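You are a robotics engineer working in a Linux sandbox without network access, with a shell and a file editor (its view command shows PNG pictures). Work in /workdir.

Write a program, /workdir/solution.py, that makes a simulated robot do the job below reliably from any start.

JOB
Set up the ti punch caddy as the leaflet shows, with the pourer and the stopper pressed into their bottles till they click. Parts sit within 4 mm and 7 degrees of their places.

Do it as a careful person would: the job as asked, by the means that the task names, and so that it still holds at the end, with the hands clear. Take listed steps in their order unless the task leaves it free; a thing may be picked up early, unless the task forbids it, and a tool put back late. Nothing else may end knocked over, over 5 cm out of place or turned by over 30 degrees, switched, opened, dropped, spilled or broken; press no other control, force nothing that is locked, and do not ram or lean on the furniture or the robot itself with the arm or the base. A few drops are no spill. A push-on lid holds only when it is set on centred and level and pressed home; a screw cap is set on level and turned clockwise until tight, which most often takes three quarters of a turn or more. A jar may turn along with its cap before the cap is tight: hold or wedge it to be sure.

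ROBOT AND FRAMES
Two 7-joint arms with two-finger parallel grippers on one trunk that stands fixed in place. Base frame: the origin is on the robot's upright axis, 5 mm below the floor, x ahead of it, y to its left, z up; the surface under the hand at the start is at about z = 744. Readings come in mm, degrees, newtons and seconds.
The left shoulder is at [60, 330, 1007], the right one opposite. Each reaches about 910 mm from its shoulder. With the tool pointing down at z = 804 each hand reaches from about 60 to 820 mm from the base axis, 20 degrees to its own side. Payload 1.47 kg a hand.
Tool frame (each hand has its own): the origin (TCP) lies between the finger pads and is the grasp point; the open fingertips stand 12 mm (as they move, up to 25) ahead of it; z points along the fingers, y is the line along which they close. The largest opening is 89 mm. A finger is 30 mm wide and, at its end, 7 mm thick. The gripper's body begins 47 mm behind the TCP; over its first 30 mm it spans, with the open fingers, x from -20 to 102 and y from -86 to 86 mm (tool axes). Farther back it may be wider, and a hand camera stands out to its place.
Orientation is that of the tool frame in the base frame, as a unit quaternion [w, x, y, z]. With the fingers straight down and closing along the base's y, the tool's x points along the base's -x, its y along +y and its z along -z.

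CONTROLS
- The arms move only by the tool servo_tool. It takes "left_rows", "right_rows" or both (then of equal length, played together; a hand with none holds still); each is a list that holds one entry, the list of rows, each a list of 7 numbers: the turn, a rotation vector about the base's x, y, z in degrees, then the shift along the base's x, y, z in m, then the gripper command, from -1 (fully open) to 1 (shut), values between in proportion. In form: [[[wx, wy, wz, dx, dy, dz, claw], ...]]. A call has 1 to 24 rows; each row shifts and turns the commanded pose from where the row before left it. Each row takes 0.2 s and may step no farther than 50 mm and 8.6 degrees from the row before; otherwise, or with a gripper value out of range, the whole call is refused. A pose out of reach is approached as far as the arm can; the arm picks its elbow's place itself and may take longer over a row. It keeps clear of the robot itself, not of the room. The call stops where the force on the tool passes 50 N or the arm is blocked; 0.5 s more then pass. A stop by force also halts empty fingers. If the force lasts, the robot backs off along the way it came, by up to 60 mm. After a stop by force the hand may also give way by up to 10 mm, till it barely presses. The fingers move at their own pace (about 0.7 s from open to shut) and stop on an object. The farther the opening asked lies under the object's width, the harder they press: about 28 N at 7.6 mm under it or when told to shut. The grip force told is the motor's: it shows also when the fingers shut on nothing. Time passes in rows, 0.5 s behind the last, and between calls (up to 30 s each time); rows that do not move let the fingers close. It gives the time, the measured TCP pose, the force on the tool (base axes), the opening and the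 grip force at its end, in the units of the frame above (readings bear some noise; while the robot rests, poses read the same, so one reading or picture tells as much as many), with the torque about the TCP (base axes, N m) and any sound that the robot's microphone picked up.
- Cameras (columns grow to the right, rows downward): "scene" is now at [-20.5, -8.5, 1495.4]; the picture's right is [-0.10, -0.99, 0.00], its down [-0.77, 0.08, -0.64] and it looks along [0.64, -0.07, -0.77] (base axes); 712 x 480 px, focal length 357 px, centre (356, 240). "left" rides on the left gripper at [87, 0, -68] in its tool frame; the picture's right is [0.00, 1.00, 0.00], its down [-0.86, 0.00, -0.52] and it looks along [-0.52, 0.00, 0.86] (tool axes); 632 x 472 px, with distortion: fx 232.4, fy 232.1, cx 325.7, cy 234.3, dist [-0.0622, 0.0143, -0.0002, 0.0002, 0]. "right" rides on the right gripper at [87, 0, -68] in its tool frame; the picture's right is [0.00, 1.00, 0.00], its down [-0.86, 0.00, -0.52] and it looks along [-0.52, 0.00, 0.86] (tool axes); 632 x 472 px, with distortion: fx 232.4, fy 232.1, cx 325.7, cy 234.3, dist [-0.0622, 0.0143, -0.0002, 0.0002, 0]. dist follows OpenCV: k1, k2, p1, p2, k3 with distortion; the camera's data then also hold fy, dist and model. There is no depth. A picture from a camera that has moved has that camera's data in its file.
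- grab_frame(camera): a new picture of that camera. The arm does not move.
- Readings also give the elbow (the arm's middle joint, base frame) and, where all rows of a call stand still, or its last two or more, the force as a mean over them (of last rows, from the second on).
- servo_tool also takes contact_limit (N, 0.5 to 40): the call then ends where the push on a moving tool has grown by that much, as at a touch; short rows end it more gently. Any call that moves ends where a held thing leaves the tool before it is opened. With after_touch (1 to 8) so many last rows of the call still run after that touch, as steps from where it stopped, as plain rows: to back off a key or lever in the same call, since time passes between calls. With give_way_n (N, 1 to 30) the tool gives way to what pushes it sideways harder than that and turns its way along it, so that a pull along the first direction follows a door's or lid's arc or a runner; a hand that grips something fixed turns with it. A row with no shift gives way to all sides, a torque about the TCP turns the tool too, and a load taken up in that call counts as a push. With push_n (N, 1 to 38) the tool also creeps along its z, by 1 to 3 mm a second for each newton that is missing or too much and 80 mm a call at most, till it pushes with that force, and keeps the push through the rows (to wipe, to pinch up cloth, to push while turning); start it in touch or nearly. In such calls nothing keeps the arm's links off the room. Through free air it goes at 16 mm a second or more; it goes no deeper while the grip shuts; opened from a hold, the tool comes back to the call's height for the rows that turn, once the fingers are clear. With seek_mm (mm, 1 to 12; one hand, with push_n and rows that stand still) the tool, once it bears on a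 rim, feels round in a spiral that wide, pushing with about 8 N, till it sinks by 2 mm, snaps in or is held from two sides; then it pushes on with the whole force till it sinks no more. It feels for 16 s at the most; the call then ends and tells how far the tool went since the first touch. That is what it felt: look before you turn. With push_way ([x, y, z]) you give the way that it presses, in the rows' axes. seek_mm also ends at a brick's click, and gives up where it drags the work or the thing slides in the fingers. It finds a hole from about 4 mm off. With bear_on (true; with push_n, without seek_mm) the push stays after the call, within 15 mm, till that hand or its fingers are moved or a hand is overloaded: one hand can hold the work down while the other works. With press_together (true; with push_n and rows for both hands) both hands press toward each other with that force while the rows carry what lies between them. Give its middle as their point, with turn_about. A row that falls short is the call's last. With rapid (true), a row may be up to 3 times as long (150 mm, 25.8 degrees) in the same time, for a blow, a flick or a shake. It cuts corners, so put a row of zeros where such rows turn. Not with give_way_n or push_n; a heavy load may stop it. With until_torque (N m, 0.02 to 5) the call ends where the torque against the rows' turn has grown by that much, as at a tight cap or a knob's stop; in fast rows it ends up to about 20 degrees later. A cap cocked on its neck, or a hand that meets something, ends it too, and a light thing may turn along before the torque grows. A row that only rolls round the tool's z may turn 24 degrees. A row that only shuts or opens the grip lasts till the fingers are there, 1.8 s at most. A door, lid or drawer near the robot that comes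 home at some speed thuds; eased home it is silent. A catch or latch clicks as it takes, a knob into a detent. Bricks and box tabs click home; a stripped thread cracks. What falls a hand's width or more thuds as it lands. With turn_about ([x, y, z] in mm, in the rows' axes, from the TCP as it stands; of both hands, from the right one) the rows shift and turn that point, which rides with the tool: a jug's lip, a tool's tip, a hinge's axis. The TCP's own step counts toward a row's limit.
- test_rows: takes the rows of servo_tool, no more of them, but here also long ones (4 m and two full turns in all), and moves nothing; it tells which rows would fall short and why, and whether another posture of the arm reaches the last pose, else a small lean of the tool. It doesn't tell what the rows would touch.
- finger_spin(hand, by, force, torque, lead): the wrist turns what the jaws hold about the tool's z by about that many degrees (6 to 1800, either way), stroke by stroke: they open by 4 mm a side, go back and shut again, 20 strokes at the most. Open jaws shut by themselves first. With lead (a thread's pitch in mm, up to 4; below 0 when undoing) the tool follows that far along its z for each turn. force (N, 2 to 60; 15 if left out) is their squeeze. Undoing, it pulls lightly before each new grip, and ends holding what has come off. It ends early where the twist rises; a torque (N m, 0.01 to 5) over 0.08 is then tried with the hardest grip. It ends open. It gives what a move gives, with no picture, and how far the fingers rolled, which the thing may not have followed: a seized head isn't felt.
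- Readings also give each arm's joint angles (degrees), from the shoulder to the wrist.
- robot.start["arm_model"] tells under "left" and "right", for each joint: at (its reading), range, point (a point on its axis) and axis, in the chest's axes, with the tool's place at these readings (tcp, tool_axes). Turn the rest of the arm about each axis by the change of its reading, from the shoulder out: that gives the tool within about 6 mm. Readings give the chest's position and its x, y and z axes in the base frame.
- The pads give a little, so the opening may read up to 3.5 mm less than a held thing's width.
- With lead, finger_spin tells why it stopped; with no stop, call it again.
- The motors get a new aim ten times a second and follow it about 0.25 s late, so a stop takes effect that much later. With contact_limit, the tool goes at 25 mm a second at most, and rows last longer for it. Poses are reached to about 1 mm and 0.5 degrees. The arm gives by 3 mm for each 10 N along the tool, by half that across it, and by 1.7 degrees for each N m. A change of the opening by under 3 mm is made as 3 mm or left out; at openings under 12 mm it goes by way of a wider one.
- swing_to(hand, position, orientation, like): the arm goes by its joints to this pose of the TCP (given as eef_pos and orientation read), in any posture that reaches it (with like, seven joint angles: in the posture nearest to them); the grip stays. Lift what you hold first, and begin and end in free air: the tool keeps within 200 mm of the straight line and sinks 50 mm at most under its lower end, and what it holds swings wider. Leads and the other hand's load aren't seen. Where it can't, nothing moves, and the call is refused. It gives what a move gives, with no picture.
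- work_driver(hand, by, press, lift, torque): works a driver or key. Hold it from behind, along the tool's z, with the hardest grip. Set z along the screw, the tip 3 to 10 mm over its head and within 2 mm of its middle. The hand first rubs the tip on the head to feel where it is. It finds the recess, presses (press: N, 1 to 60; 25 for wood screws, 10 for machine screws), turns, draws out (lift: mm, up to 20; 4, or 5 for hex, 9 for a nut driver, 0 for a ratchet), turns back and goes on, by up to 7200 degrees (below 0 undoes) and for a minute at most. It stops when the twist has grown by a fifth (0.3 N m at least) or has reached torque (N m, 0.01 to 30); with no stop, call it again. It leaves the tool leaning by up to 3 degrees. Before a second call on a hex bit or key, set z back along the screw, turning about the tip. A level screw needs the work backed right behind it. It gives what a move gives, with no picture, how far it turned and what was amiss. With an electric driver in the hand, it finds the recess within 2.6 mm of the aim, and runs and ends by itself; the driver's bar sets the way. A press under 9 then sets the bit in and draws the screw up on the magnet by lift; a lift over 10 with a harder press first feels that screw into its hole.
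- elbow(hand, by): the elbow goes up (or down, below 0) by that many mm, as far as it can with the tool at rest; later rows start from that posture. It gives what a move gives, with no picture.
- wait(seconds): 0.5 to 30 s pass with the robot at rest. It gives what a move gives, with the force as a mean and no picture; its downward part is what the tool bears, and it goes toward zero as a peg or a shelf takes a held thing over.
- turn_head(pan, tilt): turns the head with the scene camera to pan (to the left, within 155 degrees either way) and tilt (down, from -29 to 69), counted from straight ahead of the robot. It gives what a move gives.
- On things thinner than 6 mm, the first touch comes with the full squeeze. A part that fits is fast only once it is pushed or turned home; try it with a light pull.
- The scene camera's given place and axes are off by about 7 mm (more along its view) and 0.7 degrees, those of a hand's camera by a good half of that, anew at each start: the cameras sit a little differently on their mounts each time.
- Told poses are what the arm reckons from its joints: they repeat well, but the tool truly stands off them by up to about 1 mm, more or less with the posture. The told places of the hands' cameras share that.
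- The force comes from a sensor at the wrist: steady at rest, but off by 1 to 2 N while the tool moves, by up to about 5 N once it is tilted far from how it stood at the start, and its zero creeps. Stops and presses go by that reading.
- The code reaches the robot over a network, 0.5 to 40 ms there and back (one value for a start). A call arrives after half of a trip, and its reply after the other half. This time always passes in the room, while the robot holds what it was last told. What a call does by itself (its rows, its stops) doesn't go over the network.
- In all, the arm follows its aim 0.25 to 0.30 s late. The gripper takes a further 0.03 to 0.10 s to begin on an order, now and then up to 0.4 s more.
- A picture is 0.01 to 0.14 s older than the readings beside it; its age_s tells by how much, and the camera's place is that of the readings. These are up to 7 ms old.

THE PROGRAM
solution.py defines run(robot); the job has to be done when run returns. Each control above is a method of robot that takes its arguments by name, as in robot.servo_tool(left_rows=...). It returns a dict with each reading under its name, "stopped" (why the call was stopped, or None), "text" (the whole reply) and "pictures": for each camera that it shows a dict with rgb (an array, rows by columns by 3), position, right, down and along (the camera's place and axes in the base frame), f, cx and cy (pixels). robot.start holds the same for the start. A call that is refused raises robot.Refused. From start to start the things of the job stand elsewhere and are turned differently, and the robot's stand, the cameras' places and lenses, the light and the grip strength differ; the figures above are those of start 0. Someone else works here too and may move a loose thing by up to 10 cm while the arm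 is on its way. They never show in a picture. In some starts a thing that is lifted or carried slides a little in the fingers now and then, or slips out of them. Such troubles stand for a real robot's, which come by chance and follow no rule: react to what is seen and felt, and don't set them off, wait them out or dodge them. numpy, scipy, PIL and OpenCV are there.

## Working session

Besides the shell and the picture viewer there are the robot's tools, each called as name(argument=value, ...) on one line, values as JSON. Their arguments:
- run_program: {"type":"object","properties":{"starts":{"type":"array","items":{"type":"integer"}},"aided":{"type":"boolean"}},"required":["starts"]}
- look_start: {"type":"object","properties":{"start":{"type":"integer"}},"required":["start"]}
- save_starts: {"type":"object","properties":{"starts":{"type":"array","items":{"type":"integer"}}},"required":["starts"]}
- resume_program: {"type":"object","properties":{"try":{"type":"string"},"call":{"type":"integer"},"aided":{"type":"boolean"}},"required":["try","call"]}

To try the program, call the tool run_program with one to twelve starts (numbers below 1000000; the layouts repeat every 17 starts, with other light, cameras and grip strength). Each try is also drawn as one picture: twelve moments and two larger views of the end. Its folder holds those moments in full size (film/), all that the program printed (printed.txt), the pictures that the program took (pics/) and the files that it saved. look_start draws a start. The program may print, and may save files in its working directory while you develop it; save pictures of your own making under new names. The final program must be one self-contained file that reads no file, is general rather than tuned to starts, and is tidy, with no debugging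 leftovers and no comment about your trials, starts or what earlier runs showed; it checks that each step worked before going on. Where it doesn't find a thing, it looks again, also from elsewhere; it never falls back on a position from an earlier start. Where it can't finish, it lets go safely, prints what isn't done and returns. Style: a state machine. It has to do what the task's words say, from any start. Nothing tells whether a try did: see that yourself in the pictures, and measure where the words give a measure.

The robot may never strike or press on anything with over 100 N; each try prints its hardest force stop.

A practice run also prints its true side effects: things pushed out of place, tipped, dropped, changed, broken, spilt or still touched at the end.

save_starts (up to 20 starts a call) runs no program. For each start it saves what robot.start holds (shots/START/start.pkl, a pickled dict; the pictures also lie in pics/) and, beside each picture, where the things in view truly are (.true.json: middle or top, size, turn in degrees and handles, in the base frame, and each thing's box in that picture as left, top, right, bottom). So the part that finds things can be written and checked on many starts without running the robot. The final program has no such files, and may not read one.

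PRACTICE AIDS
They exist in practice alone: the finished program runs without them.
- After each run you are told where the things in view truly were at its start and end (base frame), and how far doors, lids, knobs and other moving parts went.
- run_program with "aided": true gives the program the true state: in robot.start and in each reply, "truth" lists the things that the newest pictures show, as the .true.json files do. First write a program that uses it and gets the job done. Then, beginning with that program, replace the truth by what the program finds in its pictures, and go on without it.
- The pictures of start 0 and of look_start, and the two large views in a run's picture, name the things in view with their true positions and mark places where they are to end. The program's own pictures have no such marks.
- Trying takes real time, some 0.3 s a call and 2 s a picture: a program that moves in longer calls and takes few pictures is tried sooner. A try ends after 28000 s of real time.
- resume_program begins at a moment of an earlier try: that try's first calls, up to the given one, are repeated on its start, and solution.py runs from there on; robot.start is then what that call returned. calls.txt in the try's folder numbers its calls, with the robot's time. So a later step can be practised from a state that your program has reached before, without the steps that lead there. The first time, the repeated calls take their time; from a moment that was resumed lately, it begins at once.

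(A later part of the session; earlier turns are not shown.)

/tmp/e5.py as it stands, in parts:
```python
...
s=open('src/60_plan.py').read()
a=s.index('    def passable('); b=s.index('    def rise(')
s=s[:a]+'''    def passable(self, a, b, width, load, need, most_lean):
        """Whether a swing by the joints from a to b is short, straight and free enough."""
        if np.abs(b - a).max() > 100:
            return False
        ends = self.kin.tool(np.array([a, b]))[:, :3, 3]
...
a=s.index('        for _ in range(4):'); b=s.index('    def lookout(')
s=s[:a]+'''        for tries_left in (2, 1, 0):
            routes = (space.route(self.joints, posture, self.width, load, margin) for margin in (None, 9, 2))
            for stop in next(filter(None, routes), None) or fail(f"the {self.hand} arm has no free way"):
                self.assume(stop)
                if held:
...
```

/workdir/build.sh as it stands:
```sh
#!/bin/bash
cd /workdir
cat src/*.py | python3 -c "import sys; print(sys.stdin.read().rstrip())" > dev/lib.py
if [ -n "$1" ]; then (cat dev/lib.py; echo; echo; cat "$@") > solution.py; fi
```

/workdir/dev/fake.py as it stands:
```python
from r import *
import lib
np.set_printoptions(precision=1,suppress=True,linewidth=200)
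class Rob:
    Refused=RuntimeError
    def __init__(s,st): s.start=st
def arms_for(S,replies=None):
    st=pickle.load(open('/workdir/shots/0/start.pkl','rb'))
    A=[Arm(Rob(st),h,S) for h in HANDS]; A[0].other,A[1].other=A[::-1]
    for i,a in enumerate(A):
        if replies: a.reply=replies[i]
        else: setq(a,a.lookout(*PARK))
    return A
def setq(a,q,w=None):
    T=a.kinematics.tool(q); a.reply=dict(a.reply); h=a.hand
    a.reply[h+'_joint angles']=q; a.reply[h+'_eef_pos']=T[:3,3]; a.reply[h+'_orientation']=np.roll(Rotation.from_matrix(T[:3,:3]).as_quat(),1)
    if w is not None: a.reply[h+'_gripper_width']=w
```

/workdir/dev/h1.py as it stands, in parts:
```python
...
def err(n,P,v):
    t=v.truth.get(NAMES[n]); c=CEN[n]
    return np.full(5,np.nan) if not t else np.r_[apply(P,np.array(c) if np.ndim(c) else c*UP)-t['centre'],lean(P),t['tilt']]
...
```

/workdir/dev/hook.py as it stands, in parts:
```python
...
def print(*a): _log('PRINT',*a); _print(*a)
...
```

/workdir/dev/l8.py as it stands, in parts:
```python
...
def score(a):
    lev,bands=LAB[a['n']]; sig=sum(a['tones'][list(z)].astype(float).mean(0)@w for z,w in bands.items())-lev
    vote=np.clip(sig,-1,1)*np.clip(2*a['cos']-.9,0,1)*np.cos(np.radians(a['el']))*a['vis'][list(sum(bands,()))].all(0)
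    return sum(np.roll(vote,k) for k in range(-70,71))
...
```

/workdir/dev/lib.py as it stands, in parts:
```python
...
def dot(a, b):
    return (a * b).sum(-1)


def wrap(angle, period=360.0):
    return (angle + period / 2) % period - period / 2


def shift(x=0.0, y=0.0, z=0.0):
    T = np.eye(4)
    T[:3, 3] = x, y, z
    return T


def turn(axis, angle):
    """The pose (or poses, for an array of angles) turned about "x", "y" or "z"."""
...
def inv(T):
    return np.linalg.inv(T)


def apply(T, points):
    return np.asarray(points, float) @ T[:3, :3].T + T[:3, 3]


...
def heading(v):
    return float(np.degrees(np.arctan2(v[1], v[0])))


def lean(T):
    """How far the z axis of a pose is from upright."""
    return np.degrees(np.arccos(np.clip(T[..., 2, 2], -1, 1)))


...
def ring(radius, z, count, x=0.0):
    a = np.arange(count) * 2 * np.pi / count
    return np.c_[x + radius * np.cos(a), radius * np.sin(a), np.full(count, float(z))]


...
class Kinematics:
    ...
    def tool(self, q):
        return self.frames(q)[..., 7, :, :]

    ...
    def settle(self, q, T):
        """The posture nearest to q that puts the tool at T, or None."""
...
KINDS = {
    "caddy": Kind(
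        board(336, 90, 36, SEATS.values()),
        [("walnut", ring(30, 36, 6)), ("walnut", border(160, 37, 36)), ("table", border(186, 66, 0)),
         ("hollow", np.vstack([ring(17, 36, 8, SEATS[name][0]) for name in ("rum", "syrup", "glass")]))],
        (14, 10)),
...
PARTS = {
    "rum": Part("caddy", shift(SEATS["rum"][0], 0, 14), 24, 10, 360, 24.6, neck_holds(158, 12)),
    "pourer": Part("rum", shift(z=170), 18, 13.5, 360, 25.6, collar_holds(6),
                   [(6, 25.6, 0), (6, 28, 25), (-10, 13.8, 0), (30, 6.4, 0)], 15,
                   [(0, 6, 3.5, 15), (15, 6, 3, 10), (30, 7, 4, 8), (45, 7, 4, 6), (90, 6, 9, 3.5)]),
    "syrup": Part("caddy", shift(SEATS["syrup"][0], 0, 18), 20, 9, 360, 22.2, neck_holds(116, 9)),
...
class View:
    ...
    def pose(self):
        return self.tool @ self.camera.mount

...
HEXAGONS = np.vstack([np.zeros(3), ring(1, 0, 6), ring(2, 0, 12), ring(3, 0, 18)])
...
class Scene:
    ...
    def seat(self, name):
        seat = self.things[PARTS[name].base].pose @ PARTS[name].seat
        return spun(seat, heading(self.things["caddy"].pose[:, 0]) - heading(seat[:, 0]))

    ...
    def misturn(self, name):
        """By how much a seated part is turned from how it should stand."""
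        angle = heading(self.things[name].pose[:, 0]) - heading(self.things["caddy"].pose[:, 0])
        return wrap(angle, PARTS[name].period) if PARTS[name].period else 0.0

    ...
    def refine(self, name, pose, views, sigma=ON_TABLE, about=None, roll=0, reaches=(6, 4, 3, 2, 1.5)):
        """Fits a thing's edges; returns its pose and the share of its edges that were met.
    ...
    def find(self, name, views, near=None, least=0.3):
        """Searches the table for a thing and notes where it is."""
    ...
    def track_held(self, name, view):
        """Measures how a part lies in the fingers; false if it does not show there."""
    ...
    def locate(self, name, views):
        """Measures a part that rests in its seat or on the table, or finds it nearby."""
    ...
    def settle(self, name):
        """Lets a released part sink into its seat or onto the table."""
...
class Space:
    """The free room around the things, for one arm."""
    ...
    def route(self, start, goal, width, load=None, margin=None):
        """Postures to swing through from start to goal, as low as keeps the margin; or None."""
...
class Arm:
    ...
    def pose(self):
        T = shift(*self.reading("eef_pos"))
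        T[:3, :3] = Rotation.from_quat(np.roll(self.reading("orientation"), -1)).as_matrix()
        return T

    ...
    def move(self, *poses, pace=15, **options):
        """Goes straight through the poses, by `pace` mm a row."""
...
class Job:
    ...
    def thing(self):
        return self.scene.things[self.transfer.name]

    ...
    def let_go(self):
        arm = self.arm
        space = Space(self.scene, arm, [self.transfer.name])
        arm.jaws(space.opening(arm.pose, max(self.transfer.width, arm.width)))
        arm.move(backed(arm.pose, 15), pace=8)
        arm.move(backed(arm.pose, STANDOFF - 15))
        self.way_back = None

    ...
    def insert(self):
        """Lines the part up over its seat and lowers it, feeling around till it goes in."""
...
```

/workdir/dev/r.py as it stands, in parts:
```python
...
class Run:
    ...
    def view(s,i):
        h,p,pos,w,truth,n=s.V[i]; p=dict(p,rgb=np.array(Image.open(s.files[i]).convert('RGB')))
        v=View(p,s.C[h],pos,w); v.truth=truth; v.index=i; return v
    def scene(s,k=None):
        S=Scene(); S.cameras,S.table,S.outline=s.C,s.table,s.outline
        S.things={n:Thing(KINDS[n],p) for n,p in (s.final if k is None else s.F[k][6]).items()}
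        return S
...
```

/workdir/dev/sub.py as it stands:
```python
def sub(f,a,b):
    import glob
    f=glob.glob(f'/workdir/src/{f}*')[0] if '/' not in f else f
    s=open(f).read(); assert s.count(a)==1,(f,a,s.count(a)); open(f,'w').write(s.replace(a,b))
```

```bash
cd /workdir/dev && cat > q1.py <<'EOF'
from fake import *
R=Run('024_start7'); S=R.scene(); A=arms_for(S,R.replies); a=A[1]; sp=Space(S,a)
for m in (None,9,2): print(m,sp.route(a.joints,a.parked,a.width,None,m))
EOF
python3 q1.py | cut -c1-200; cd ..; ./L 0 . 9999 | grep -n "stick \[74\]" | head -12 | cut -c1-140; ./L 0 . 9999 | grep -E "stick \[7[23]\]|plan stick" | head -8 | cut -c1-140; cd dev; python3 r.py 024_start0:v73,v74 024_start1:v25,v26,v27,v28
```

```text
None None
9 [array([ 47.5,   8.6,  -8.3, 111.8, -41.6,  48. ,  79.9]), array([ -9.5, -49.5,  -1.1, 146.9,   6.9,  48.2, -13.5])]
2 [array([ 24.4, -14.3,   3.4, 130.8, -27.6,  42.9,  56.9]), array([ -9.5, -49.5,  -1.1, 146.9,   6.9,  48.2, -13.5])]
680:[473 607s] fit 218 stick [74] d [ 0.3 0. 0.1 -0. 0. -0. ] met 0.24 ev 0.24 E [-1.1 -5.6 2. ] yaw 18 tilt 0/4
681:[473 607s] fit 219 stick [74] d [-0.2 0.1 -0.1 0. 0.1 0. ] met 0.30 ev 0.21 E [-1.5 -5.6 -1.2] yaw 18 tilt 0/4
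682:[473 607s] fit 220 stick [74] d [-0.4 0.3 0.5 0.1 0.2 -0. ] met 0.32 ev 0.17 E [-1.5 -5.5 -5.6] yaw 18 tilt 0/4
683:[473 607s] fit 221 stick [74] d [-0.3 -0.2 0.9 -0. -0. 0. ] met 0.37 ev 0.17 E [ -1.8 -5.8 -10.1] yaw 18 tilt 0/4
684:[473 607s] fit 222 stick [74] d [-0.2 0.2 -0.2 0. 0.1 -0. ] met 0.29 ev 0.11 E [ -1.4 -5.5 -16.3] yaw 18 tilt 0/4
685:[473 607s] fit 223 stick [74] d [-1.1 0.3 0.3 0.1 0.2 0. ] met 0.31 ev 0.12 E [ -2.3 -5.4 -20.8] yaw 18 tilt 0/4
686:[473 607s] fit 224 stick [74] d [ 2.1 -1.9 0.2 -1.2 -0.8 -0.2] met 0.41 ev 0.23 E [-0.6 -5.4 2.1] yaw 18 tilt 2/4
687:[473 607s] fit 225 stick [74] d [ 0.5 2.1 -2.1 -0.2 0.1 -0.5] met 0.31 ev 0.15 E [ -2.4 -13.9 -0.2] yaw 17 tilt 14/4
688:[473 607s] fit 226 stick [74] d [ 1.6 5.1 0.3 1.4 -0.7 0.4] met 0.38 ev 0.18 E [0.9 7.5 4.2] yaw 18 tilt 16/4
689:[473 607s] fit 227 stick [74] d [-2.8 0.3 -3.6 -1.1 1.1 -1.2] met 0.42 ev 0.36 E [-3.3 -9.2 -0.1] yaw 17 tilt 1/4
690:[473 607s] fit 228 stick [74] d [ 1.8 2. 1.5 1. -0.9 -0.4] met 0.30 ev 0.11 E [ -3.6 -21.8 5.4] yaw 17 tilt 13/4
691:[473 607s] fit 229 stick [74] d [ 0.4 -4.9 1.9 -0.8 -0.1 -0.2] met 0.38 ev 0.11 E [-0.6 -4.7 8.3] yaw 18 tilt 13/4
[382 499s] plan stick right cost 0.5 w 7 -103/-12 > 62/75 [ 612.5 -490. 748.7] [655.1 113.3 751.6]
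[458 586s] plan stick right cost 0.5 w 7 -101/-12 > 62/75 [ 610.3 -485. 748.4] [651.5 114.3 751.7]
[463 594s] fit 180 stick [72] d [-0.5 -0.5 0.1 -0. 0. -0.1] met 0.61 ev 0.84 E [-0. -0.6 2.3] yaw 87 tilt 87/87
[469 602s] fit 181 stick [73] d [ 0.2 -0.1 0.1 0.1 0.3 0.1] met 0.44 ev 0.59 E [ 0.4 -0.6 2.9] yaw 87 tilt 87/87
[469 602s] fit 182 stick [73] d [ 0.2 -0. 0. -0.9 -4.4 -0.2] met 0.56 ev 0.60 E [ 0.4 -0.5 2.9] yaw 7 tilt 87/87
[469 602s] fit 183 stick [73] d [ 0.2 -0. 0. 1. 4.9 0.4] met 0.51 ev 0.63 E [ 0.4 -0.5 2.8] yaw 167 tilt 87/87
[469 602s] fit 184 stick [73] d [ 0.2 -0. 0. 0.4 1.9 0.2] met 0.57 ev 0.63 E [ 0.4 -0.5 2.8] yaw 4 tilt 87/87
[469 602s] fit 185 stick [73] d [ 0.1 -0.2 0.2 0.2 0.9 -0. ] met 0.57 ev 0.62 E [ 0.5 -0.7 3.1] yaw 170 tilt 87/87
```

View /tmp/a.png

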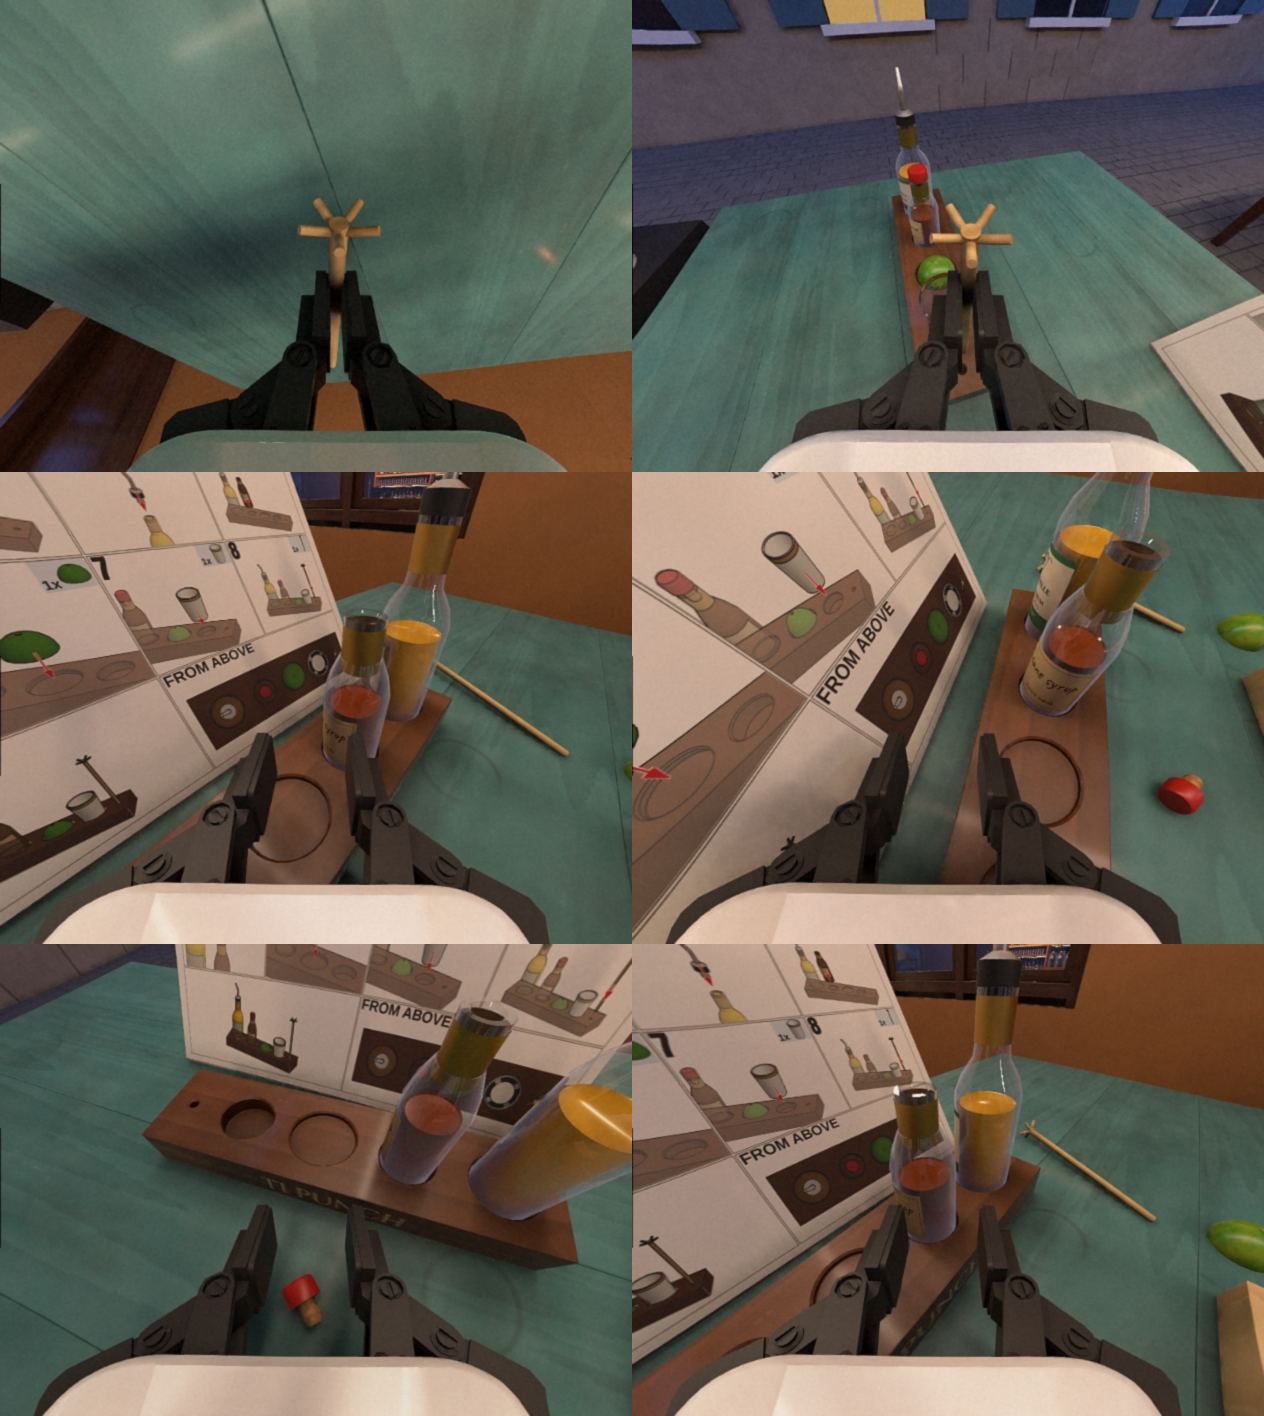

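```bash
cd /workdir && cat > /tmp/e6.py <<'EOF'
import sys; sys.path.insert(0,'dev')
from sub import sub
sub('35','''(turn("y", 86.6) @ shift(z=-92),)),''','''(turn("y", 86.6) @ shift(z=-92), turn("y", 87.4) @ turn("z", 36) @ shift(z=-92))),''')
sub('35','''    def resting(self, rest):
''','''    def rests_like(self, pose):
        """The rests that lean about like the pose, the likest first."""
        rests = sorted(self.rests, key=lambda rest: -dot(rest[2, :3], pose[2, :3]))
        return [rest for rest in rests if abs(lean(rest) - lean(rests[0])) < 9]

    def resting(self, rest):
''')
sub('50','''        fitted, met = self.refine(name, pose, views, (3, 3, 0.3, 0, 0, 5 * (lean(pose) > 45)))
''','''        sigma = 3, 3, 0.3, 0, 0, 5 * (lean(pose) > 45)
        fitted, met = max((self.refine(name, self.rested(name, rest), views, sigma)
                           for rest in KINDS[name].rests_like(pose)), key=lambda fit: fit[1])
''')
sub('50','''        self.settle(name)
        return self.locate(name, views) or''','''        return self.locate(name, views) or''')
sub('50','''            rest = thing.kind.resting(max(thing.kind.rests, key=lambda r: dot(r[2, :3], thing.pose[2, :3])))
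            T = thing.pose @ inv(rest)
            thing.pose = shift(*T[:2, 3], self.table) @ turn("z", heading(T[:, 0])) @ rest
''','''            thing.pose = self.rested(name, thing.kind.rests_like(thing.pose)[0])

    def rested(self, name, rest):
        """A thing's pose if it comes to rest in that way on the table under it."""
        T = self.things[name].pose @ inv(rest)
        return shift(*T[:2, 3], self.table) @ turn("z", heading(T[:, 0])) @ KINDS[name].resting(rest)
''')
sub('50','''(0, -14, 14, -28, 28)''','''(0, -12, 12, -24, 24, -36, 36)''')
sub('50','''        return score[best] - score[np.abs(wrap(np.arange(360) - best)) > 9].max() > 2.5''','''        rivals = np.abs(wrap(np.arange(360) - best)) > max(9, abs(self.misturn(name)) / 2)
        return score[best] - score[rivals].max() > 2.5''')
sub('50','''so that its label is where it shows; true if that is sure."""''','''so that its label is where it shows; true if sure enough to act on."""''')
EOF
python3 /tmp/e6.py; ./build.sh; cd dev; cat > q3.py <<'EOF'
from h1 import *
for tag,k,vs in (('024_start0',180,(72,73,74)),):
    R=Run(tag); S=R.scene(k); v=R.view(vs[0]); print(S.locate('stick',[v]),err('stick',S.things['stick'].pose,v))
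    P=S.things['stick'].pose; P0=R.F[k][5][0]
    S.things['stick'].pose=R.F[k+1][1]@inv(P0)@P; v=R.view(vs[1]); print(S.track_held('stick',v),err('stick',S.things['stick'].pose,v))
    w=R.view(vs[2]); S.things['stick'].pose=w.tool@inv(v.tool)@S.things['stick'].pose; print(err('stick',S.things['stick'].pose,w),S.track_held('stick',w),err('stick',S.things['stick'].pose,w))
EOF
python3 q3.py; cd ..; ./T 2 "PRINT lift" 12 40 | grep -v " fit " | cut -c1-170 | head -30
```

```text
True [ 0.1 -0.1  1.3 87.4 87. ]
True [ 0.5  0.1  1.9 87.3 87. ]
[-1.4 -4.7  2.4  0.8  4. ] True [-1.4 -5.   2.   0.7  4. ]
[175 214s] REACH syrup
[176 216s] servo l [0. 0. 0.] p [764.1 306.0 998.6] f [0.0 -0.3 0.2] w 38.5 
[177 217s] swing l 0.0 p [746.4 37.7 934.0] f [0.0 -0.1 0.0] w 38.5 
[178 218s] swing l 1.0 p [737.7 -96.5 901.6] f [-0.1 0.1 0.4] w 38.5 
[180 219s] GRASP syrup
[181 220s] servo l [ 14. 1.2 -13.6] p [751.6 -94.9 889.1] f [0.3 -0.2 0.4] w 38.5 
[182 223s] servo l [ 24.7 0. -24.7] c4 p [776.3 -94.7 864.6] f [0.3 0.0 0.3] w 38.5 
[183 224s] servo l [0. 0. 0.] p [776.2 -94.7 864.5] f [0.1 -0.6 0.3] w 21.6 
[183 224s] LIFT syrup
[184 225s] servo l [-0.2 0.6 15.2] p [775.5 -95.6 884.2] f [-0.3 -0.6 3.1] w 6.8 
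[186 226s] PRINT lift: the syrup has left the grip
[186 226s] RECOVER syrup
[186 226s] SURVEY syrup
[187 227s] swing l 55.0 p [783.8 -56.5 887.9] f [1.2 3.1 -2.1] w 0.0 stopped (left hand): the held thing left the tool
[187 227s] PRINT survey: the left arm did not arrive (stopped (left hand): the held thing left the tool)
[187 227s] RECOVER syrup
[187 227s] SURVEY syrup
[188 229s] swing l 1.0 p [690.7 308.2 1054.8] f [0.1 0.0 -0.1] w 0.0 
[189 230s] swing l 5.0 p [659.6 430.8 1109.6] f [0.1 0.2 0.3] w 0.0 
[190 232s] servo l [0. 0. 0.] p [660.1 430.3 1110.0] f [0.2 0.0 0.2] w 88.9 
[193 234s] swing l 2.0 p [729.6 130.1 1110.2] f [0.6 -0.2 -0.3] w 88.9 
[196 236s] swing l 0.0 p [469.6 120.0 1109.5] f [0.1 -0.2 0.1] w 88.4 
[199 240s] swing l 0.0 p [420.4 379.6 1110.0] f [0.4 0.0 0.2] w 88.9 
[202 242s] swing r 2.0 p [660.6 -428.9 1110.8] f [0.3 0.1 0.7] w 88.9 
[205 245s] swing r 1.0 p [731.0 -130.7 1110.3] f [-0.2 -0.4 0.3] w 88.9 
[208 247s] swing r 1.0 p [469.9 -119.4 1110.0] f [0.3 -0.2 0.4] w 88.9 
[211 250s] swing r 1.0 p [420.4 -380.0 1110.1] f [0.3 0.0 0.2] w 88.9 
[213 251s] CHOOSE syrup
[213 251s] INSPECT pourer
[216 255s] test every row is in reach
```

```bash
cd /workdir && cat > /tmp/e7.py <<'EOF'
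import sys; sys.path.insert(0,'dev')
from sub import sub
sub('50','''HEXAGONS = np.vstack([np.zeros(3), ring(1, 0, 6), ring(2, 0, 12), ring(3, 0, 18)])
''','''LEANS = np.vstack([np.zeros(3), ring(2.7, 0, 6), ring(5.4, 0, 12)])
''')
sub('50','turns=HEXAGONS[:1]','turns=((0, 0, 0),)')
sub('50','2.7 * HEXAGONS[:19]','LEANS')
sub('50','''        return self.locate(name, views) or self.find(name, views)
''','''        return self.locate(name, views) or self.find(name, views) or self.find_seated(name, views)

    def find_seated(self, name, views):
        """Whether a part has fallen into its seat."""
        if name not in PARTS:
            return False
        pose, met = self.refine(name, self.seat(name), views, (4, 4, 2, 1, 1, 0))
        if met > 0.55:
            self.things[name].pose = pose
        return met > 0.55
''')
sub('80','''        for x, y, _ in 2.1 * HEXAGONS:
''','''        for x, y, _ in apply(turn("z", heading(self.arm.pose[:, 1])), probing_pattern()):
''')
sub('80','''class State(Enum):''','''def probing_pattern():
    """Offsets at which to feel for a seat: a little across the pads (x), and farther along them (y)."""
    spots = [(1.8 * i, 2.1 * (j + i % 2 / 2), 0) for i in range(-2, 3) for j in range(-5, 6)]
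    return sorted((s for s in spots if np.hypot(2.6 * s[0], s[1]) < 11), key=lambda s: np.hypot(1.5 * s[0], s[1]))


class State(Enum):''')
sub('80','''            self.let_go()
        return State.SURVEY if''','''            self.let_go()
        elif arm.opening == 0:
            clear = shift(z=50) @ arm.pose
            arm.move(clear) or arm.move(clear)      # a slip may still be reported during the first
        return State.SURVEY if''')
EOF
python3 /tmp/e7.py; ./build.sh dev/hook.py; cd dev; python3 -c "
from lib import *
print(len(probing_pattern()),np.round(probing_pattern(),1)[:,:2].tolist())"
```

```text
41 [[0.0, 0.0], [0.0, -2.1], [0.0, 2.1], [-1.8, -1.0], [-1.8, 1.0], [1.8, -1.0], [1.8, 1.0], [-1.8, -3.2], [-1.8, 3.2], [1.8, -3.2], [1.8, 3.2], [0.0, -4.2], [0.0, 4.2], [-3.6, 0.0], [3.6, 0.0], [-3.6, -2.1], [-3.6, 2.1], [3.6, -2.1], [3.6, 2.1], [-1.8, -5.2], [-1.8, 5.2], [1.8, -5.2], [1.8, 5.2], [0.0, -6.3], [0.0, 6.3], [-3.6, -4.2], [-3.6, 4.2], [3.6, -4.2], [3.6, 4.2], [-1.8, -7.4], [-1.8, 7.4], [1.8, -7.4], [1.8, 7.4], [0.0, -8.4], [0.0, 8.4], [-1.8, -9.5], [-1.8, 9.5], [1.8, -9.5], [1.8, 9.5], [0.0, -10.5], [0.0, 10.5]]
```

run_program(starts=[7,10,11,12,14,15,16], aided=true)

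```text
start 7: the program ran to its end; ended at 650 s after 420 calls; force stops 0; side effects: none; picture: runs/025_start7/film.png
truly, at the start (base frame, mm): punch caddy middle [724.0, 57.0, 749.0], turned -85.0 degrees; small rum bottle middle [735.0, 280.0, 815.0], turned -27.0 degrees; small syrup bottle middle [620.0, -136.0, 793.0], turned -23.0 degrees; serving lime middle [742.0, -210.0, 743.0], turned 7.0 degrees; small punch glass middle [552.0, 323.0, 766.0], turned 144.0 degrees; forked swizzle stick middle [458.0, -76.0, 739.0], turned 125.0 degrees; rum pourer middle [603.0, -89.0, 743.0], turned 91.0 degrees; syrup stopper middle [581.0, 242.0, 742.0], turned 178.0 degrees; drying block middle [604.0, 32.0, 745.0], turned -95.0 degrees
truly, at the end (base frame, mm): punch caddy middle [724.0, 57.0, 749.0], turned -85.0 degrees; small rum bottle middle [713.0, 178.0, 829.0], turned -84.0 degrees; small syrup bottle middle [719.0, 104.0, 811.0], turned -86.0 degrees; serving lime middle [724.0, 37.0, 776.0], turned 161.0 degrees; small punch glass middle [732.0, -32.0, 790.0], turned 108.0 degrees; forked swizzle stick middle [740.0, -86.0, 835.0], turned -14.0 degrees; rum pourer middle [713.0, 178.0, 936.0], turned -131.0 degrees; syrup stopper middle [719.0, 104.0, 873.0], turned 167.0 degrees
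Not done: the pourer may be turned or lean in its seat.
time 650 calls 420 pics 75 cpu 101

start 10: the program ran to its end; ended at 128 s after 101 calls; force stops 0; side effects: none; picture: runs/025_start10/film.png
truly, at the start (base frame, mm): punch caddy middle [722.0, -49.0, 765.0], turned -83.0 degrees; small rum bottle middle [505.0, -107.0, 831.0], turned 39.0 degrees; small syrup bottle middle [791.0, -260.0, 809.0], turned 96.0 degrees; serving lime middle [687.0, -303.0, 759.0], turned -116.0 degrees; small punch glass middle [577.0, 240.0, 782.0], turned -117.0 degrees; forked swizzle stick middle [614.0, 81.0, 754.0], turned -147.0 degrees; rum pourer middle [596.0, -163.0, 758.0], turned -171.0 degrees; syrup stopper middle [829.0, -83.0, 758.0], turned -96.0 degrees; drying block middle [618.0, -63.0, 761.0], turned -83.0 degrees
truly, at the end (base frame, mm): punch caddy middle [722.0, -49.0, 765.0], turned -83.0 degrees; small rum bottle middle [461.0, 27.0, 770.0], turned -32.0 degrees; small syrup bottle middle [791.0, -260.0, 809.0], turned 96.0 degrees; serving lime middle [687.0, -303.0, 759.0], turned -116.0 degrees; small punch glass middle [577.0, 240.0, 782.0], turned -117.0 degrees; forked swizzle stick middle [615.0, 82.0, 754.0], turned -148.0 degrees; rum pourer middle [596.0, -163.0, 758.0], turned -171.0 degrees; syrup stopper middle [829.0, -83.0, 758.0], turned -96.0 degrees
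carry: the left arm did not arrive (None)
recover: the left arm did not arrive (stopped in row 10 (left hand): the held thing left the tool; the commanded pose is now the measured one)
Not found: rum.
Not done: the rum is not set; the pourer is not set; the syrup is not set; the stopper is not set; the lime is not set; the glass is not set; the stick is not set.
time 128 calls 101 pics 28 cpu 36

start 11: the program ran to its end; ended at 474 s after 353 calls; force stops 0; side effects: none; picture: runs/025_start11/film.png
truly, at the start (base frame, mm): punch caddy middle [717.0, 96.0, 752.0], turned 87.0 degrees; small rum bottle middle [483.0, 169.0, 818.0], turned -164.0 degrees; small syrup bottle middle [753.0, -214.0, 796.0], turned -58.0 degrees; serving lime middle [396.0, -238.0, 745.0], turned -105.0 degrees; small punch glass middle [605.0, 34.0, 768.0], turned -120.0 degrees; forked swizzle stick middle [625.0, -215.0, 742.0], turned 93.0 degrees; rum pourer middle [495.0, 253.0, 746.0], turned -92.0 degrees; syrup stopper middle [676.0, -189.0, 745.0], turned 168.0 degrees; drying block middle [527.0, -4.0, 748.0], turned -89.0 degrees
truly, at the end (base frame, mm): punch caddy middle [717.0, 96.0, 752.0], turned 87.0 degrees; small rum bottle middle [709.0, -26.0, 832.0], turned 84.0 degrees; small syrup bottle middle [714.0, 47.0, 814.0], turned 88.0 degrees; serving lime middle [717.0, 126.0, 782.0], turned -12.0 degrees; small punch glass middle [720.0, 186.0, 793.0], turned -70.0 degrees; forked swizzle stick middle [726.0, 240.0, 838.0], turned 15.0 degrees; rum pourer middle [709.0, -27.0, 939.0], turned 87.0 degrees; syrup stopper middle [714.0, 47.0, 876.0], turned -174.0 degrees
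The caddy is set up.
time 474 calls 353 pics 60 cpu 39

start 12: the program ran to its end; ended at 675 s after 546 calls; force stops 0; side effects: none; picture: runs/025_start12/film.png
truly, at the start (base frame, mm): punch caddy middle [654.0, 172.0, 760.0], turned -81.0 degrees; small rum bottle middle [684.0, 397.0, 826.0], turned 19.0 degrees; small syrup bottle middle [812.0, 42.0, 804.0], turned 33.0 degrees; serving lime middle [742.0, -93.0, 754.0], turned -59.0 degrees; small punch glass middle [361.0, 397.0, 777.0], turned -12.0 degrees; forked swizzle stick middle [468.0, 273.0, 750.0], turned 27.0 degrees; rum pourer middle [499.0, -17.0, 754.0], turned 88.0 degrees; syrup stopper middle [777.0, 266.0, 753.0], turned 68.0 degrees; drying block middle [523.0, 96.0, 756.0], turned -67.0 degrees
truly, at the end (base frame, mm): punch caddy middle [654.0, 172.0, 760.0], turned -81.0 degrees; small rum bottle middle [635.0, 292.0, 840.0], turned -82.0 degrees; small syrup bottle middle [812.0, 42.0, 804.0], turned 33.0 degrees; serving lime middle [742.0, -93.0, 754.0], turned -59.0 degrees; small punch glass middle [361.0, 397.0, 777.0], turned -12.0 degrees; forked swizzle stick middle [468.0, 273.0, 750.0], turned 27.0 degrees; rum pourer middle [502.0, -12.0, 753.0], turned 90.0 degrees; syrup stopper middle [777.0, 266.0, 753.0], turned 68.0 degrees
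carry: the pourer cannot be set down with this grip
carry: the pourer cannot be set down with this grip
reach: the pourer is no longer there
reach: the pourer is no longer there
reach: the pourer is no longer there
reach: the pourer is no longer there
reach: the pourer is no longer there
reach: the pourer is no longer there
reach: the pourer is no longer there
carry: the pourer cannot be set down with this grip
reach: the pourer is no longer there
reach: the pourer is no longer there
plan: no way found to set the pourer
plan: no way found to set the pourer
Not done: the pourer is not set; the syrup is not set; the stopper is not set; the lime is not set; the glass is not set; the stick is not set.
time 675 calls 546 pics 148 cpu 86

start 14: the program ran to its end; ended at 489 s after 392 calls; force stops 0; side effects: none; picture: runs/025_start14/film.png
truly, at the start (base frame, mm): punch caddy middle [709.0, -40.0, 763.0], turned -96.0 degrees; small rum bottle middle [816.0, -119.0, 829.0], turned 109.0 degrees; small syrup bottle middle [588.0, -250.0, 806.0], turned 175.0 degrees; serving lime middle [650.0, -431.0, 756.0], turned 10.0 degrees; small punch glass middle [555.0, 170.0, 779.0], turned -70.0 degrees; forked swizzle stick middle [635.0, -314.0, 752.0], turned -28.0 degrees; rum pourer middle [756.0, 235.0, 756.0], turned 44.0 degrees; syrup stopper middle [521.0, 9.0, 756.0], turned 17.0 degrees; drying block middle [567.0, 8.0, 759.0], turned -116.0 degrees
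truly, at the end (base frame, mm): punch caddy middle [709.0, -40.0, 763.0], turned -96.0 degrees; small rum bottle middle [723.0, 81.0, 843.0], turned -96.0 degrees; small syrup bottle middle [714.0, 7.0, 824.0], turned -91.0 degrees; serving lime middle [706.0, -61.0, 789.0], turned -65.0 degrees; small punch glass middle [700.0, -130.0, 803.0], turned -92.0 degrees; forked swizzle stick middle [694.0, -184.0, 848.0], turned 48.0 degrees; rum pourer middle [723.0, 82.0, 949.0], turned -96.0 degrees; syrup stopper middle [714.0, 7.0, 886.0], turned 162.0 degrees
The caddy is set up.
time 489 calls 392 pics 67 cpu 43

start 15: the program ran to its end; ended at 431 s after 356 calls; force stops 0; side effects: none; picture: runs/025_start15/film.png
truly, at the start (base frame, mm): punch caddy middle [711.0, -196.0, 753.0], turned -118.0 degrees; small rum bottle middle [620.0, 173.0, 819.0], turned -142.0 degrees; small syrup bottle middle [610.0, -471.0, 797.0], turned 56.0 degrees; serving lime middle [466.0, -169.0, 746.0], turned -107.0 degrees; small punch glass middle [825.0, 34.0, 769.0], turned -35.0 degrees; forked swizzle stick middle [468.0, -312.0, 743.0], turned -48.0 degrees; rum pourer middle [472.0, -69.0, 747.0], turned -70.0 degrees; syrup stopper middle [537.0, 157.0, 746.0], turned -28.0 degrees; drying block middle [549.0, -114.0, 749.0], turned -95.0 degrees
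truly, at the end (base frame, mm): punch caddy middle [711.0, -196.0, 753.0], turned -118.0 degrees; small rum bottle middle [769.0, -89.0, 833.0], turned -118.0 degrees; small syrup bottle middle [735.0, -154.0, 815.0], turned -120.0 degrees; serving lime middle [702.0, -214.0, 779.0], turned 161.0 degrees; small punch glass middle [669.0, -274.0, 793.0], turned -57.0 degrees; forked swizzle stick middle [643.0, -324.0, 839.0], turned 26.0 degrees; rum pourer middle [769.0, -89.0, 940.0], turned -119.0 degrees; syrup stopper middle [735.0, -154.0, 877.0], turned -161.0 degrees
The caddy is set up.
time 431 calls 356 pics 60 cpu 34

start 16: the program ran to its end; ended at 694 s after 549 calls; force stops 0; side effects: none; picture: runs/025_start16/film.png
truly, at the start (base frame, mm): punch caddy middle [649.0, 314.0, 760.0], turned -68.0 degrees; small rum bottle middle [638.0, -34.0, 826.0], turned -132.0 degrees; small syrup bottle middle [701.0, 90.0, 803.0], turned 15.0 degrees; serving lime middle [844.0, 245.0, 753.0], turned 6.0 degrees; small punch glass middle [774.0, -246.0, 776.0], turned 171.0 degrees; forked swizzle stick middle [703.0, -137.0, 749.0], turned 155.0 degrees; rum pourer middle [743.0, 15.0, 753.0], turned -55.0 degrees; syrup stopper middle [923.0, -149.0, 753.0], turned -109.0 degrees; leaflet middle [447.0, 67.0, 873.0], turned 96.0 degrees
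truly, at the end (base frame, mm): punch caddy middle [649.0, 314.0, 760.0], turned -68.0 degrees; small rum bottle middle [604.0, 426.0, 840.0], turned -72.0 degrees; small syrup bottle middle [631.0, 358.0, 821.0], turned -68.0 degrees; serving lime middle [844.0, 245.0, 753.0], turned 6.0 degrees; small punch glass middle [774.0, -246.0, 776.0], turned 171.0 degrees; forked swizzle stick middle [703.0, -137.0, 749.0], turned 155.0 degrees; rum pourer middle [603.0, 427.0, 947.0], turned -69.0 degrees; syrup stopper middle [923.0, -149.0, 753.0], turned -109.0 degrees; leaflet middle [447.0, 67.0, 873.0], turned 96.0 degrees
release: the syrup did not stay where it was laid
reach: the syrup is no longer there
reach: the syrup is no longer there
reach: the syrup is no longer there
plan: no way found to set the stopper
plan: no way found to set the stopper
Not done: the stopper is not set; the lime is not set; the glass is not set; the stick is not set.
time 694 calls 549 pics 117 cpu 121
```

```bash
cd /workdir && ./L 11 "PLAN lime" 70 | awk '/PLAN glass/{exit} {print}' | cut -c1-170 | grep -vE "fit .* met 0.[012]"; ./L 11 "SURVEY None" 9999 | grep "fit.*lime" | tail -1
```

```text
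[246 326s] PLAN lime
[246 326s] plan lime left cost 0.5 w 51 165/-15 > -102/-15 [ 396. -238.8 731.4] [717.3 114.5 764.6]
[246 326s] REACH lime
[247 329s] servo l [0. 0. 0.] p [704.5 49.8 973.9] f [0.2 0.0 0.3] w 67.3 
[248 331s] swing l 1.0 p [570.7 13.1 974.1] f [0.1 0.1 0.2] w 67.3 
[249 333s] swing l 2.0 p [408.8 -241.4 811.8] f [0.3 0.8 0.0] w 67.3 
[251 334s] fit 83 lime [39] d [-1. 1.1 0.1 -0. 0. 0. ] met 0.93 ev 0.96 E [-1. 0.3 -1.6] yaw -111 tilt 0/0
[251 334s] GRASP lime
[252 336s] servo l [ -6.8 1.8 -18.7] p [401.3 -240.4 793.0] f [0.4 0.9 -0.4] w 67.3 
[253 338s] servo l [ -8.8 2.3 -33.8] c4 p [392.0 -237.3 759.4] f [0.5 0.7 -0.3] w 67.3 
[254 340s] servo l [0. 0. 0.] p [392.4 -237.6 760.1] f [0.0 1.5 2.5] w 46.2 
[254 340s] LIFT lime
[255 341s] servo l [-0.9 -0.4 14.8] p [391.3 -237.8 774.4] f [0.4 0.6 -0.7] w 46.2 
[257 342s] fit 84 lime [40] d [ 0.1 0.2 -0.2 0. 0. 0. ] met 0.48 ev 0.77 E [-1.1 0.7 -1.5] yaw -111 tilt 0/0
[257 342s] fit 85 lime [40] d [-0. 0.2 2.7 0. 0. 0. ] met 0.53 ev 0.77 E [-1.3 0.7 -1.6] yaw -111 tilt 0/0
[257 342s] fit 86 lime [40] d [-0.4 0.1 0.2 0. 0. 0. ] met 0.33 ev 0.76 E [-1.6 0.6 -9. ] yaw -111 tilt 0/0
[257 342s] fit 90 lime [40] d [-3.4 1.2 -1.4 1.9 8.2 0.1] met 0.76 ev 0.86 E [-2.9 1.3 -2.8] yaw -111 tilt 8/0
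[257 342s] fit 91 lime [40] d [-3.3 1. -1.4 1.1 2.7 -0.1] met 0.84 ev 0.94 E [-4.6 1.5 -4.3] yaw -112 tilt 17/0
[257 342s] fit 92 lime [40] d [-10.1 3.1 -3.6 0.5 3.9 -0.1] met 0.84 ev 0.38 E [-10.3 3.4 -3.1] yaw -112 tilt 10/0
[257 342s] fit 93 lime [40] d [ 2.6 -1. 2.9 0.4 1.6 -0. ] met 0.31 ev 0.96 E [ 3.2 -1. 7.4] yaw -111 tilt 2/0
[257 342s] fit 94 lime [40] d [ 1.3 -0.1 -0.5 0.2 1.2 0.1] met 0.45 ev 0.92 E [1.2 0.1 2.5] yaw -112 tilt 15/0
[257 342s] fit 95 lime [40] d [ 1. -1.4 1.1 -0.2 -1.5 -0.1] met 0.39 ev 0.54 E [ 1.2 -1.3 7.1] yaw -112 tilt 15/0
[257 342s] fit 96 lime [40] d [-2.7 0.8 1.1 0.5 2.3 0. ] met 0.36 ev 0.76 E [-5. 1.6 -5.9] yaw -111 tilt 2/0
[257 342s] fit 98 lime [40] d [-2.9 1. 2.9 4.2 14.6 0. ] met 0.51 ev 0.77 E [-2.4 0.9 -2.2] yaw -111 tilt 1/0
[257 342s] fit 99 lime [40] d [-4.8 1.4 -4.8 2.1 5.7 -0. ] met 0.82 ev 0.49 E [-10.5 3.1 -4.6] yaw -111 tilt 6/0
[257 342s] fit 100 lime [40] d [ 3.2 -1.8 -1.7 -0.5 -1. 0. ] met 0.74 ev 0.92 E [-4.5 0.5 -2.9] yaw -112 tilt 13/0
[257 342s] fit 102 lime [40] d [-0. 0.3 -0.4 -0.3 -1. 0. ] met 0.30 ev 0.72 E [-5.6 2. 5.6] yaw -111 tilt 1/0
[257 342s] fit 103 lime [40] d [ 0.7 -0.3 -0.5 0.6 2.2 -0. ] met 0.34 ev 0.71 E [-4.9 1.4 4.1] yaw -112 tilt 16/0
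[257 342s] fit 105 lime [40] d [-3.3 1.1 1.1 -2. -8.7 0. ] met 0.88 ev 0.39 E [-13.5 4. -4.5] yaw -112 tilt 9/0
[257 342s] fit 106 lime [40] d [ 2.1 -0.4 1.9 1.1 2.7 -0.1] met 0.86 ev 0.93 E [-6.3 2. -5.2] yaw -112 tilt 17/0
[257 342s] fit 107 lime [40] d [-6.4 2. -0.8 0.9 4.1 -0.1] met 0.89 ev 0.40 E [-13.6 4.2 -4.6] yaw -112 tilt 10/0
[257 342s] fit 108 lime [40] d [-4.8 -0.2 0. 0.7 4.3 -0.2] met 0.31 ev 0.79 E [ 0.4 -1.3 -2.8] yaw -112 tilt 4/0
[257 342s] fit 109 lime [40] d [-5.1 1.6 1.6 -1.3 -4.1 0.1] met 0.76 ev 0.89 E [-2.3 1.1 -2.5] yaw -112 tilt 10/0
[257 342s] fit 110 lime [40] d [-0.9 1.1 2.3 0.8 3.7 0.1] met 0.35 ev 0.78 E [ 4.5 -0.2 1.2] yaw -111 tilt 10/0
[257 342s] fit 111 lime [40] d [-6.6 1.8 -3. 1.1 5.1 0. ] met 0.67 ev 0.85 E [ 0.3 0.2 -0.1] yaw -111 tilt 5/0
[257 342s] fit 112 lime [40] d [-6.8 2.1 -4. -0.7 -1.9 0.1] met 0.78 ev 0.94 E [-2. 1. -2.4] yaw -112 tilt 12/0
[257 342s] fit 113 lime [40] d [-3. 1. -2.7 1.2 4.7 0. ] met 0.45 ev 0.78 E [ 4.1 -0.8 2.1] yaw -111 tilt 9/0
[257 342s] fit 114 lime [40] d [-6.4 1.8 -0.7 2.4 8.8 0. ] met 0.44 ev 0.80 E [-1.8 0.7 -9.5] yaw -112 tilt 9/0
[257 342s] fit 115 lime [40] d [-4. 1.1 0.7 1.2 4.8 0.1] met 0.36 ev 0.86 E [-0.9 0.5 -9.6] yaw -112 tilt 19/0
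[257 342s] fit 116 lime [40] d [-7.9 2.2 -3.2 2.7 9.4 -0. ] met 0.32 ev 0.74 E [-2.8 0.9 -9.9] yaw -111 tilt 4/0
[257 342s] CARRY lime
[258 345s] swing l 0.0 p [559.6 45.0 853.3] f [0.5 0.0 -0.7] w 46.2 
[259 346s] swing l 1.0 p [670.0 142.7 852.8] f [-0.2 -0.3 -0.5] w 45.9 
[260 347s] swing l 1.0 p [720.5 127.5 814.2] f [0.2 0.3 -0.3] w 45.9 
[260 347s] INSERT lime
[262 348s] fit 117 lime [41] d [ 0.6 -0.1 -0.2 0. -0. 0. ] met 0.70 ev 0.06 E [ -2.6 -14.5 -1.9] yaw -111 tilt 0/9
[262 348s] fit 118 lime [41] d [ 0.2 -0.1 2.4 -0. -0. 0. ] met 0.63 ev 0.06 E [ -2.9 -14.5 -2.4] yaw -111 tilt 0/9
[262 348s] fit 123 caddy [41] d [-1.4 0.5 0. 0. -0. 0. ] met 0.73 ev 0.23 E [-2.2 -0.1 -1.4] yaw -0 tilt 0/0
[263 350s] servo l [-2.8 0.7 -9.4] p [717.3 128.7 803.9] f [0.1 0.1 -0.2] w 45.9 
[264 351s] servo l [ 0. -0. -13.5] c3 p [717.7 128.8 801.9] f [0.3 0.2 0.0] w 45.9 TOUCH
[265 368s] servo l [0. 0. 0.] {'seek_mm': 3} p [715.4 128.3 798.3] f [0.2 -0.8 2.7] w 45.9 the left tool went since the first touch=[-2.3 -0.4 -3.5]
[266 368s] servo l [1.1 0.2 0.5] p [715.6 128.6 798.2] f [-1.0 -0.6 3.2] w 45.9 
[266 368s] RELEASE lime
[267 370s] servo l [0. 0. 0.] p [716.1 129.7 797.4] f [0.3 -0.1 -0.3] w 67.0 
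[268 371s] servo l [ 0.9 7.2 12.3] p [717.3 136.3 809.9] f [0.1 -0.2 -0.2] w 67.0 
[269 372s] servo l [ 3.6 16.6 35.3] p [721.0 153.2 845.2] f [0.3 0.2 -0.2] w 67.0 
[269 372s] INSPECT lime
[271 373s] fit 124 lime [42] d [-2.5 1. -0.1 -0. 0. -0. ] met 0.70 ev 0.83 E [ -3.6 -10.1 -5.5] yaw -112 tilt 0/10
[271 373s] CHOOSE lime
[353 474s] fit 165 lime [57 58 59] d [ 1.9 -2.9 -0.7 0. -0. -0. ] met 0.77 ev 0.69 E [ 0.9 -12.9 -6.4] yaw -111 tilt 0/10
```

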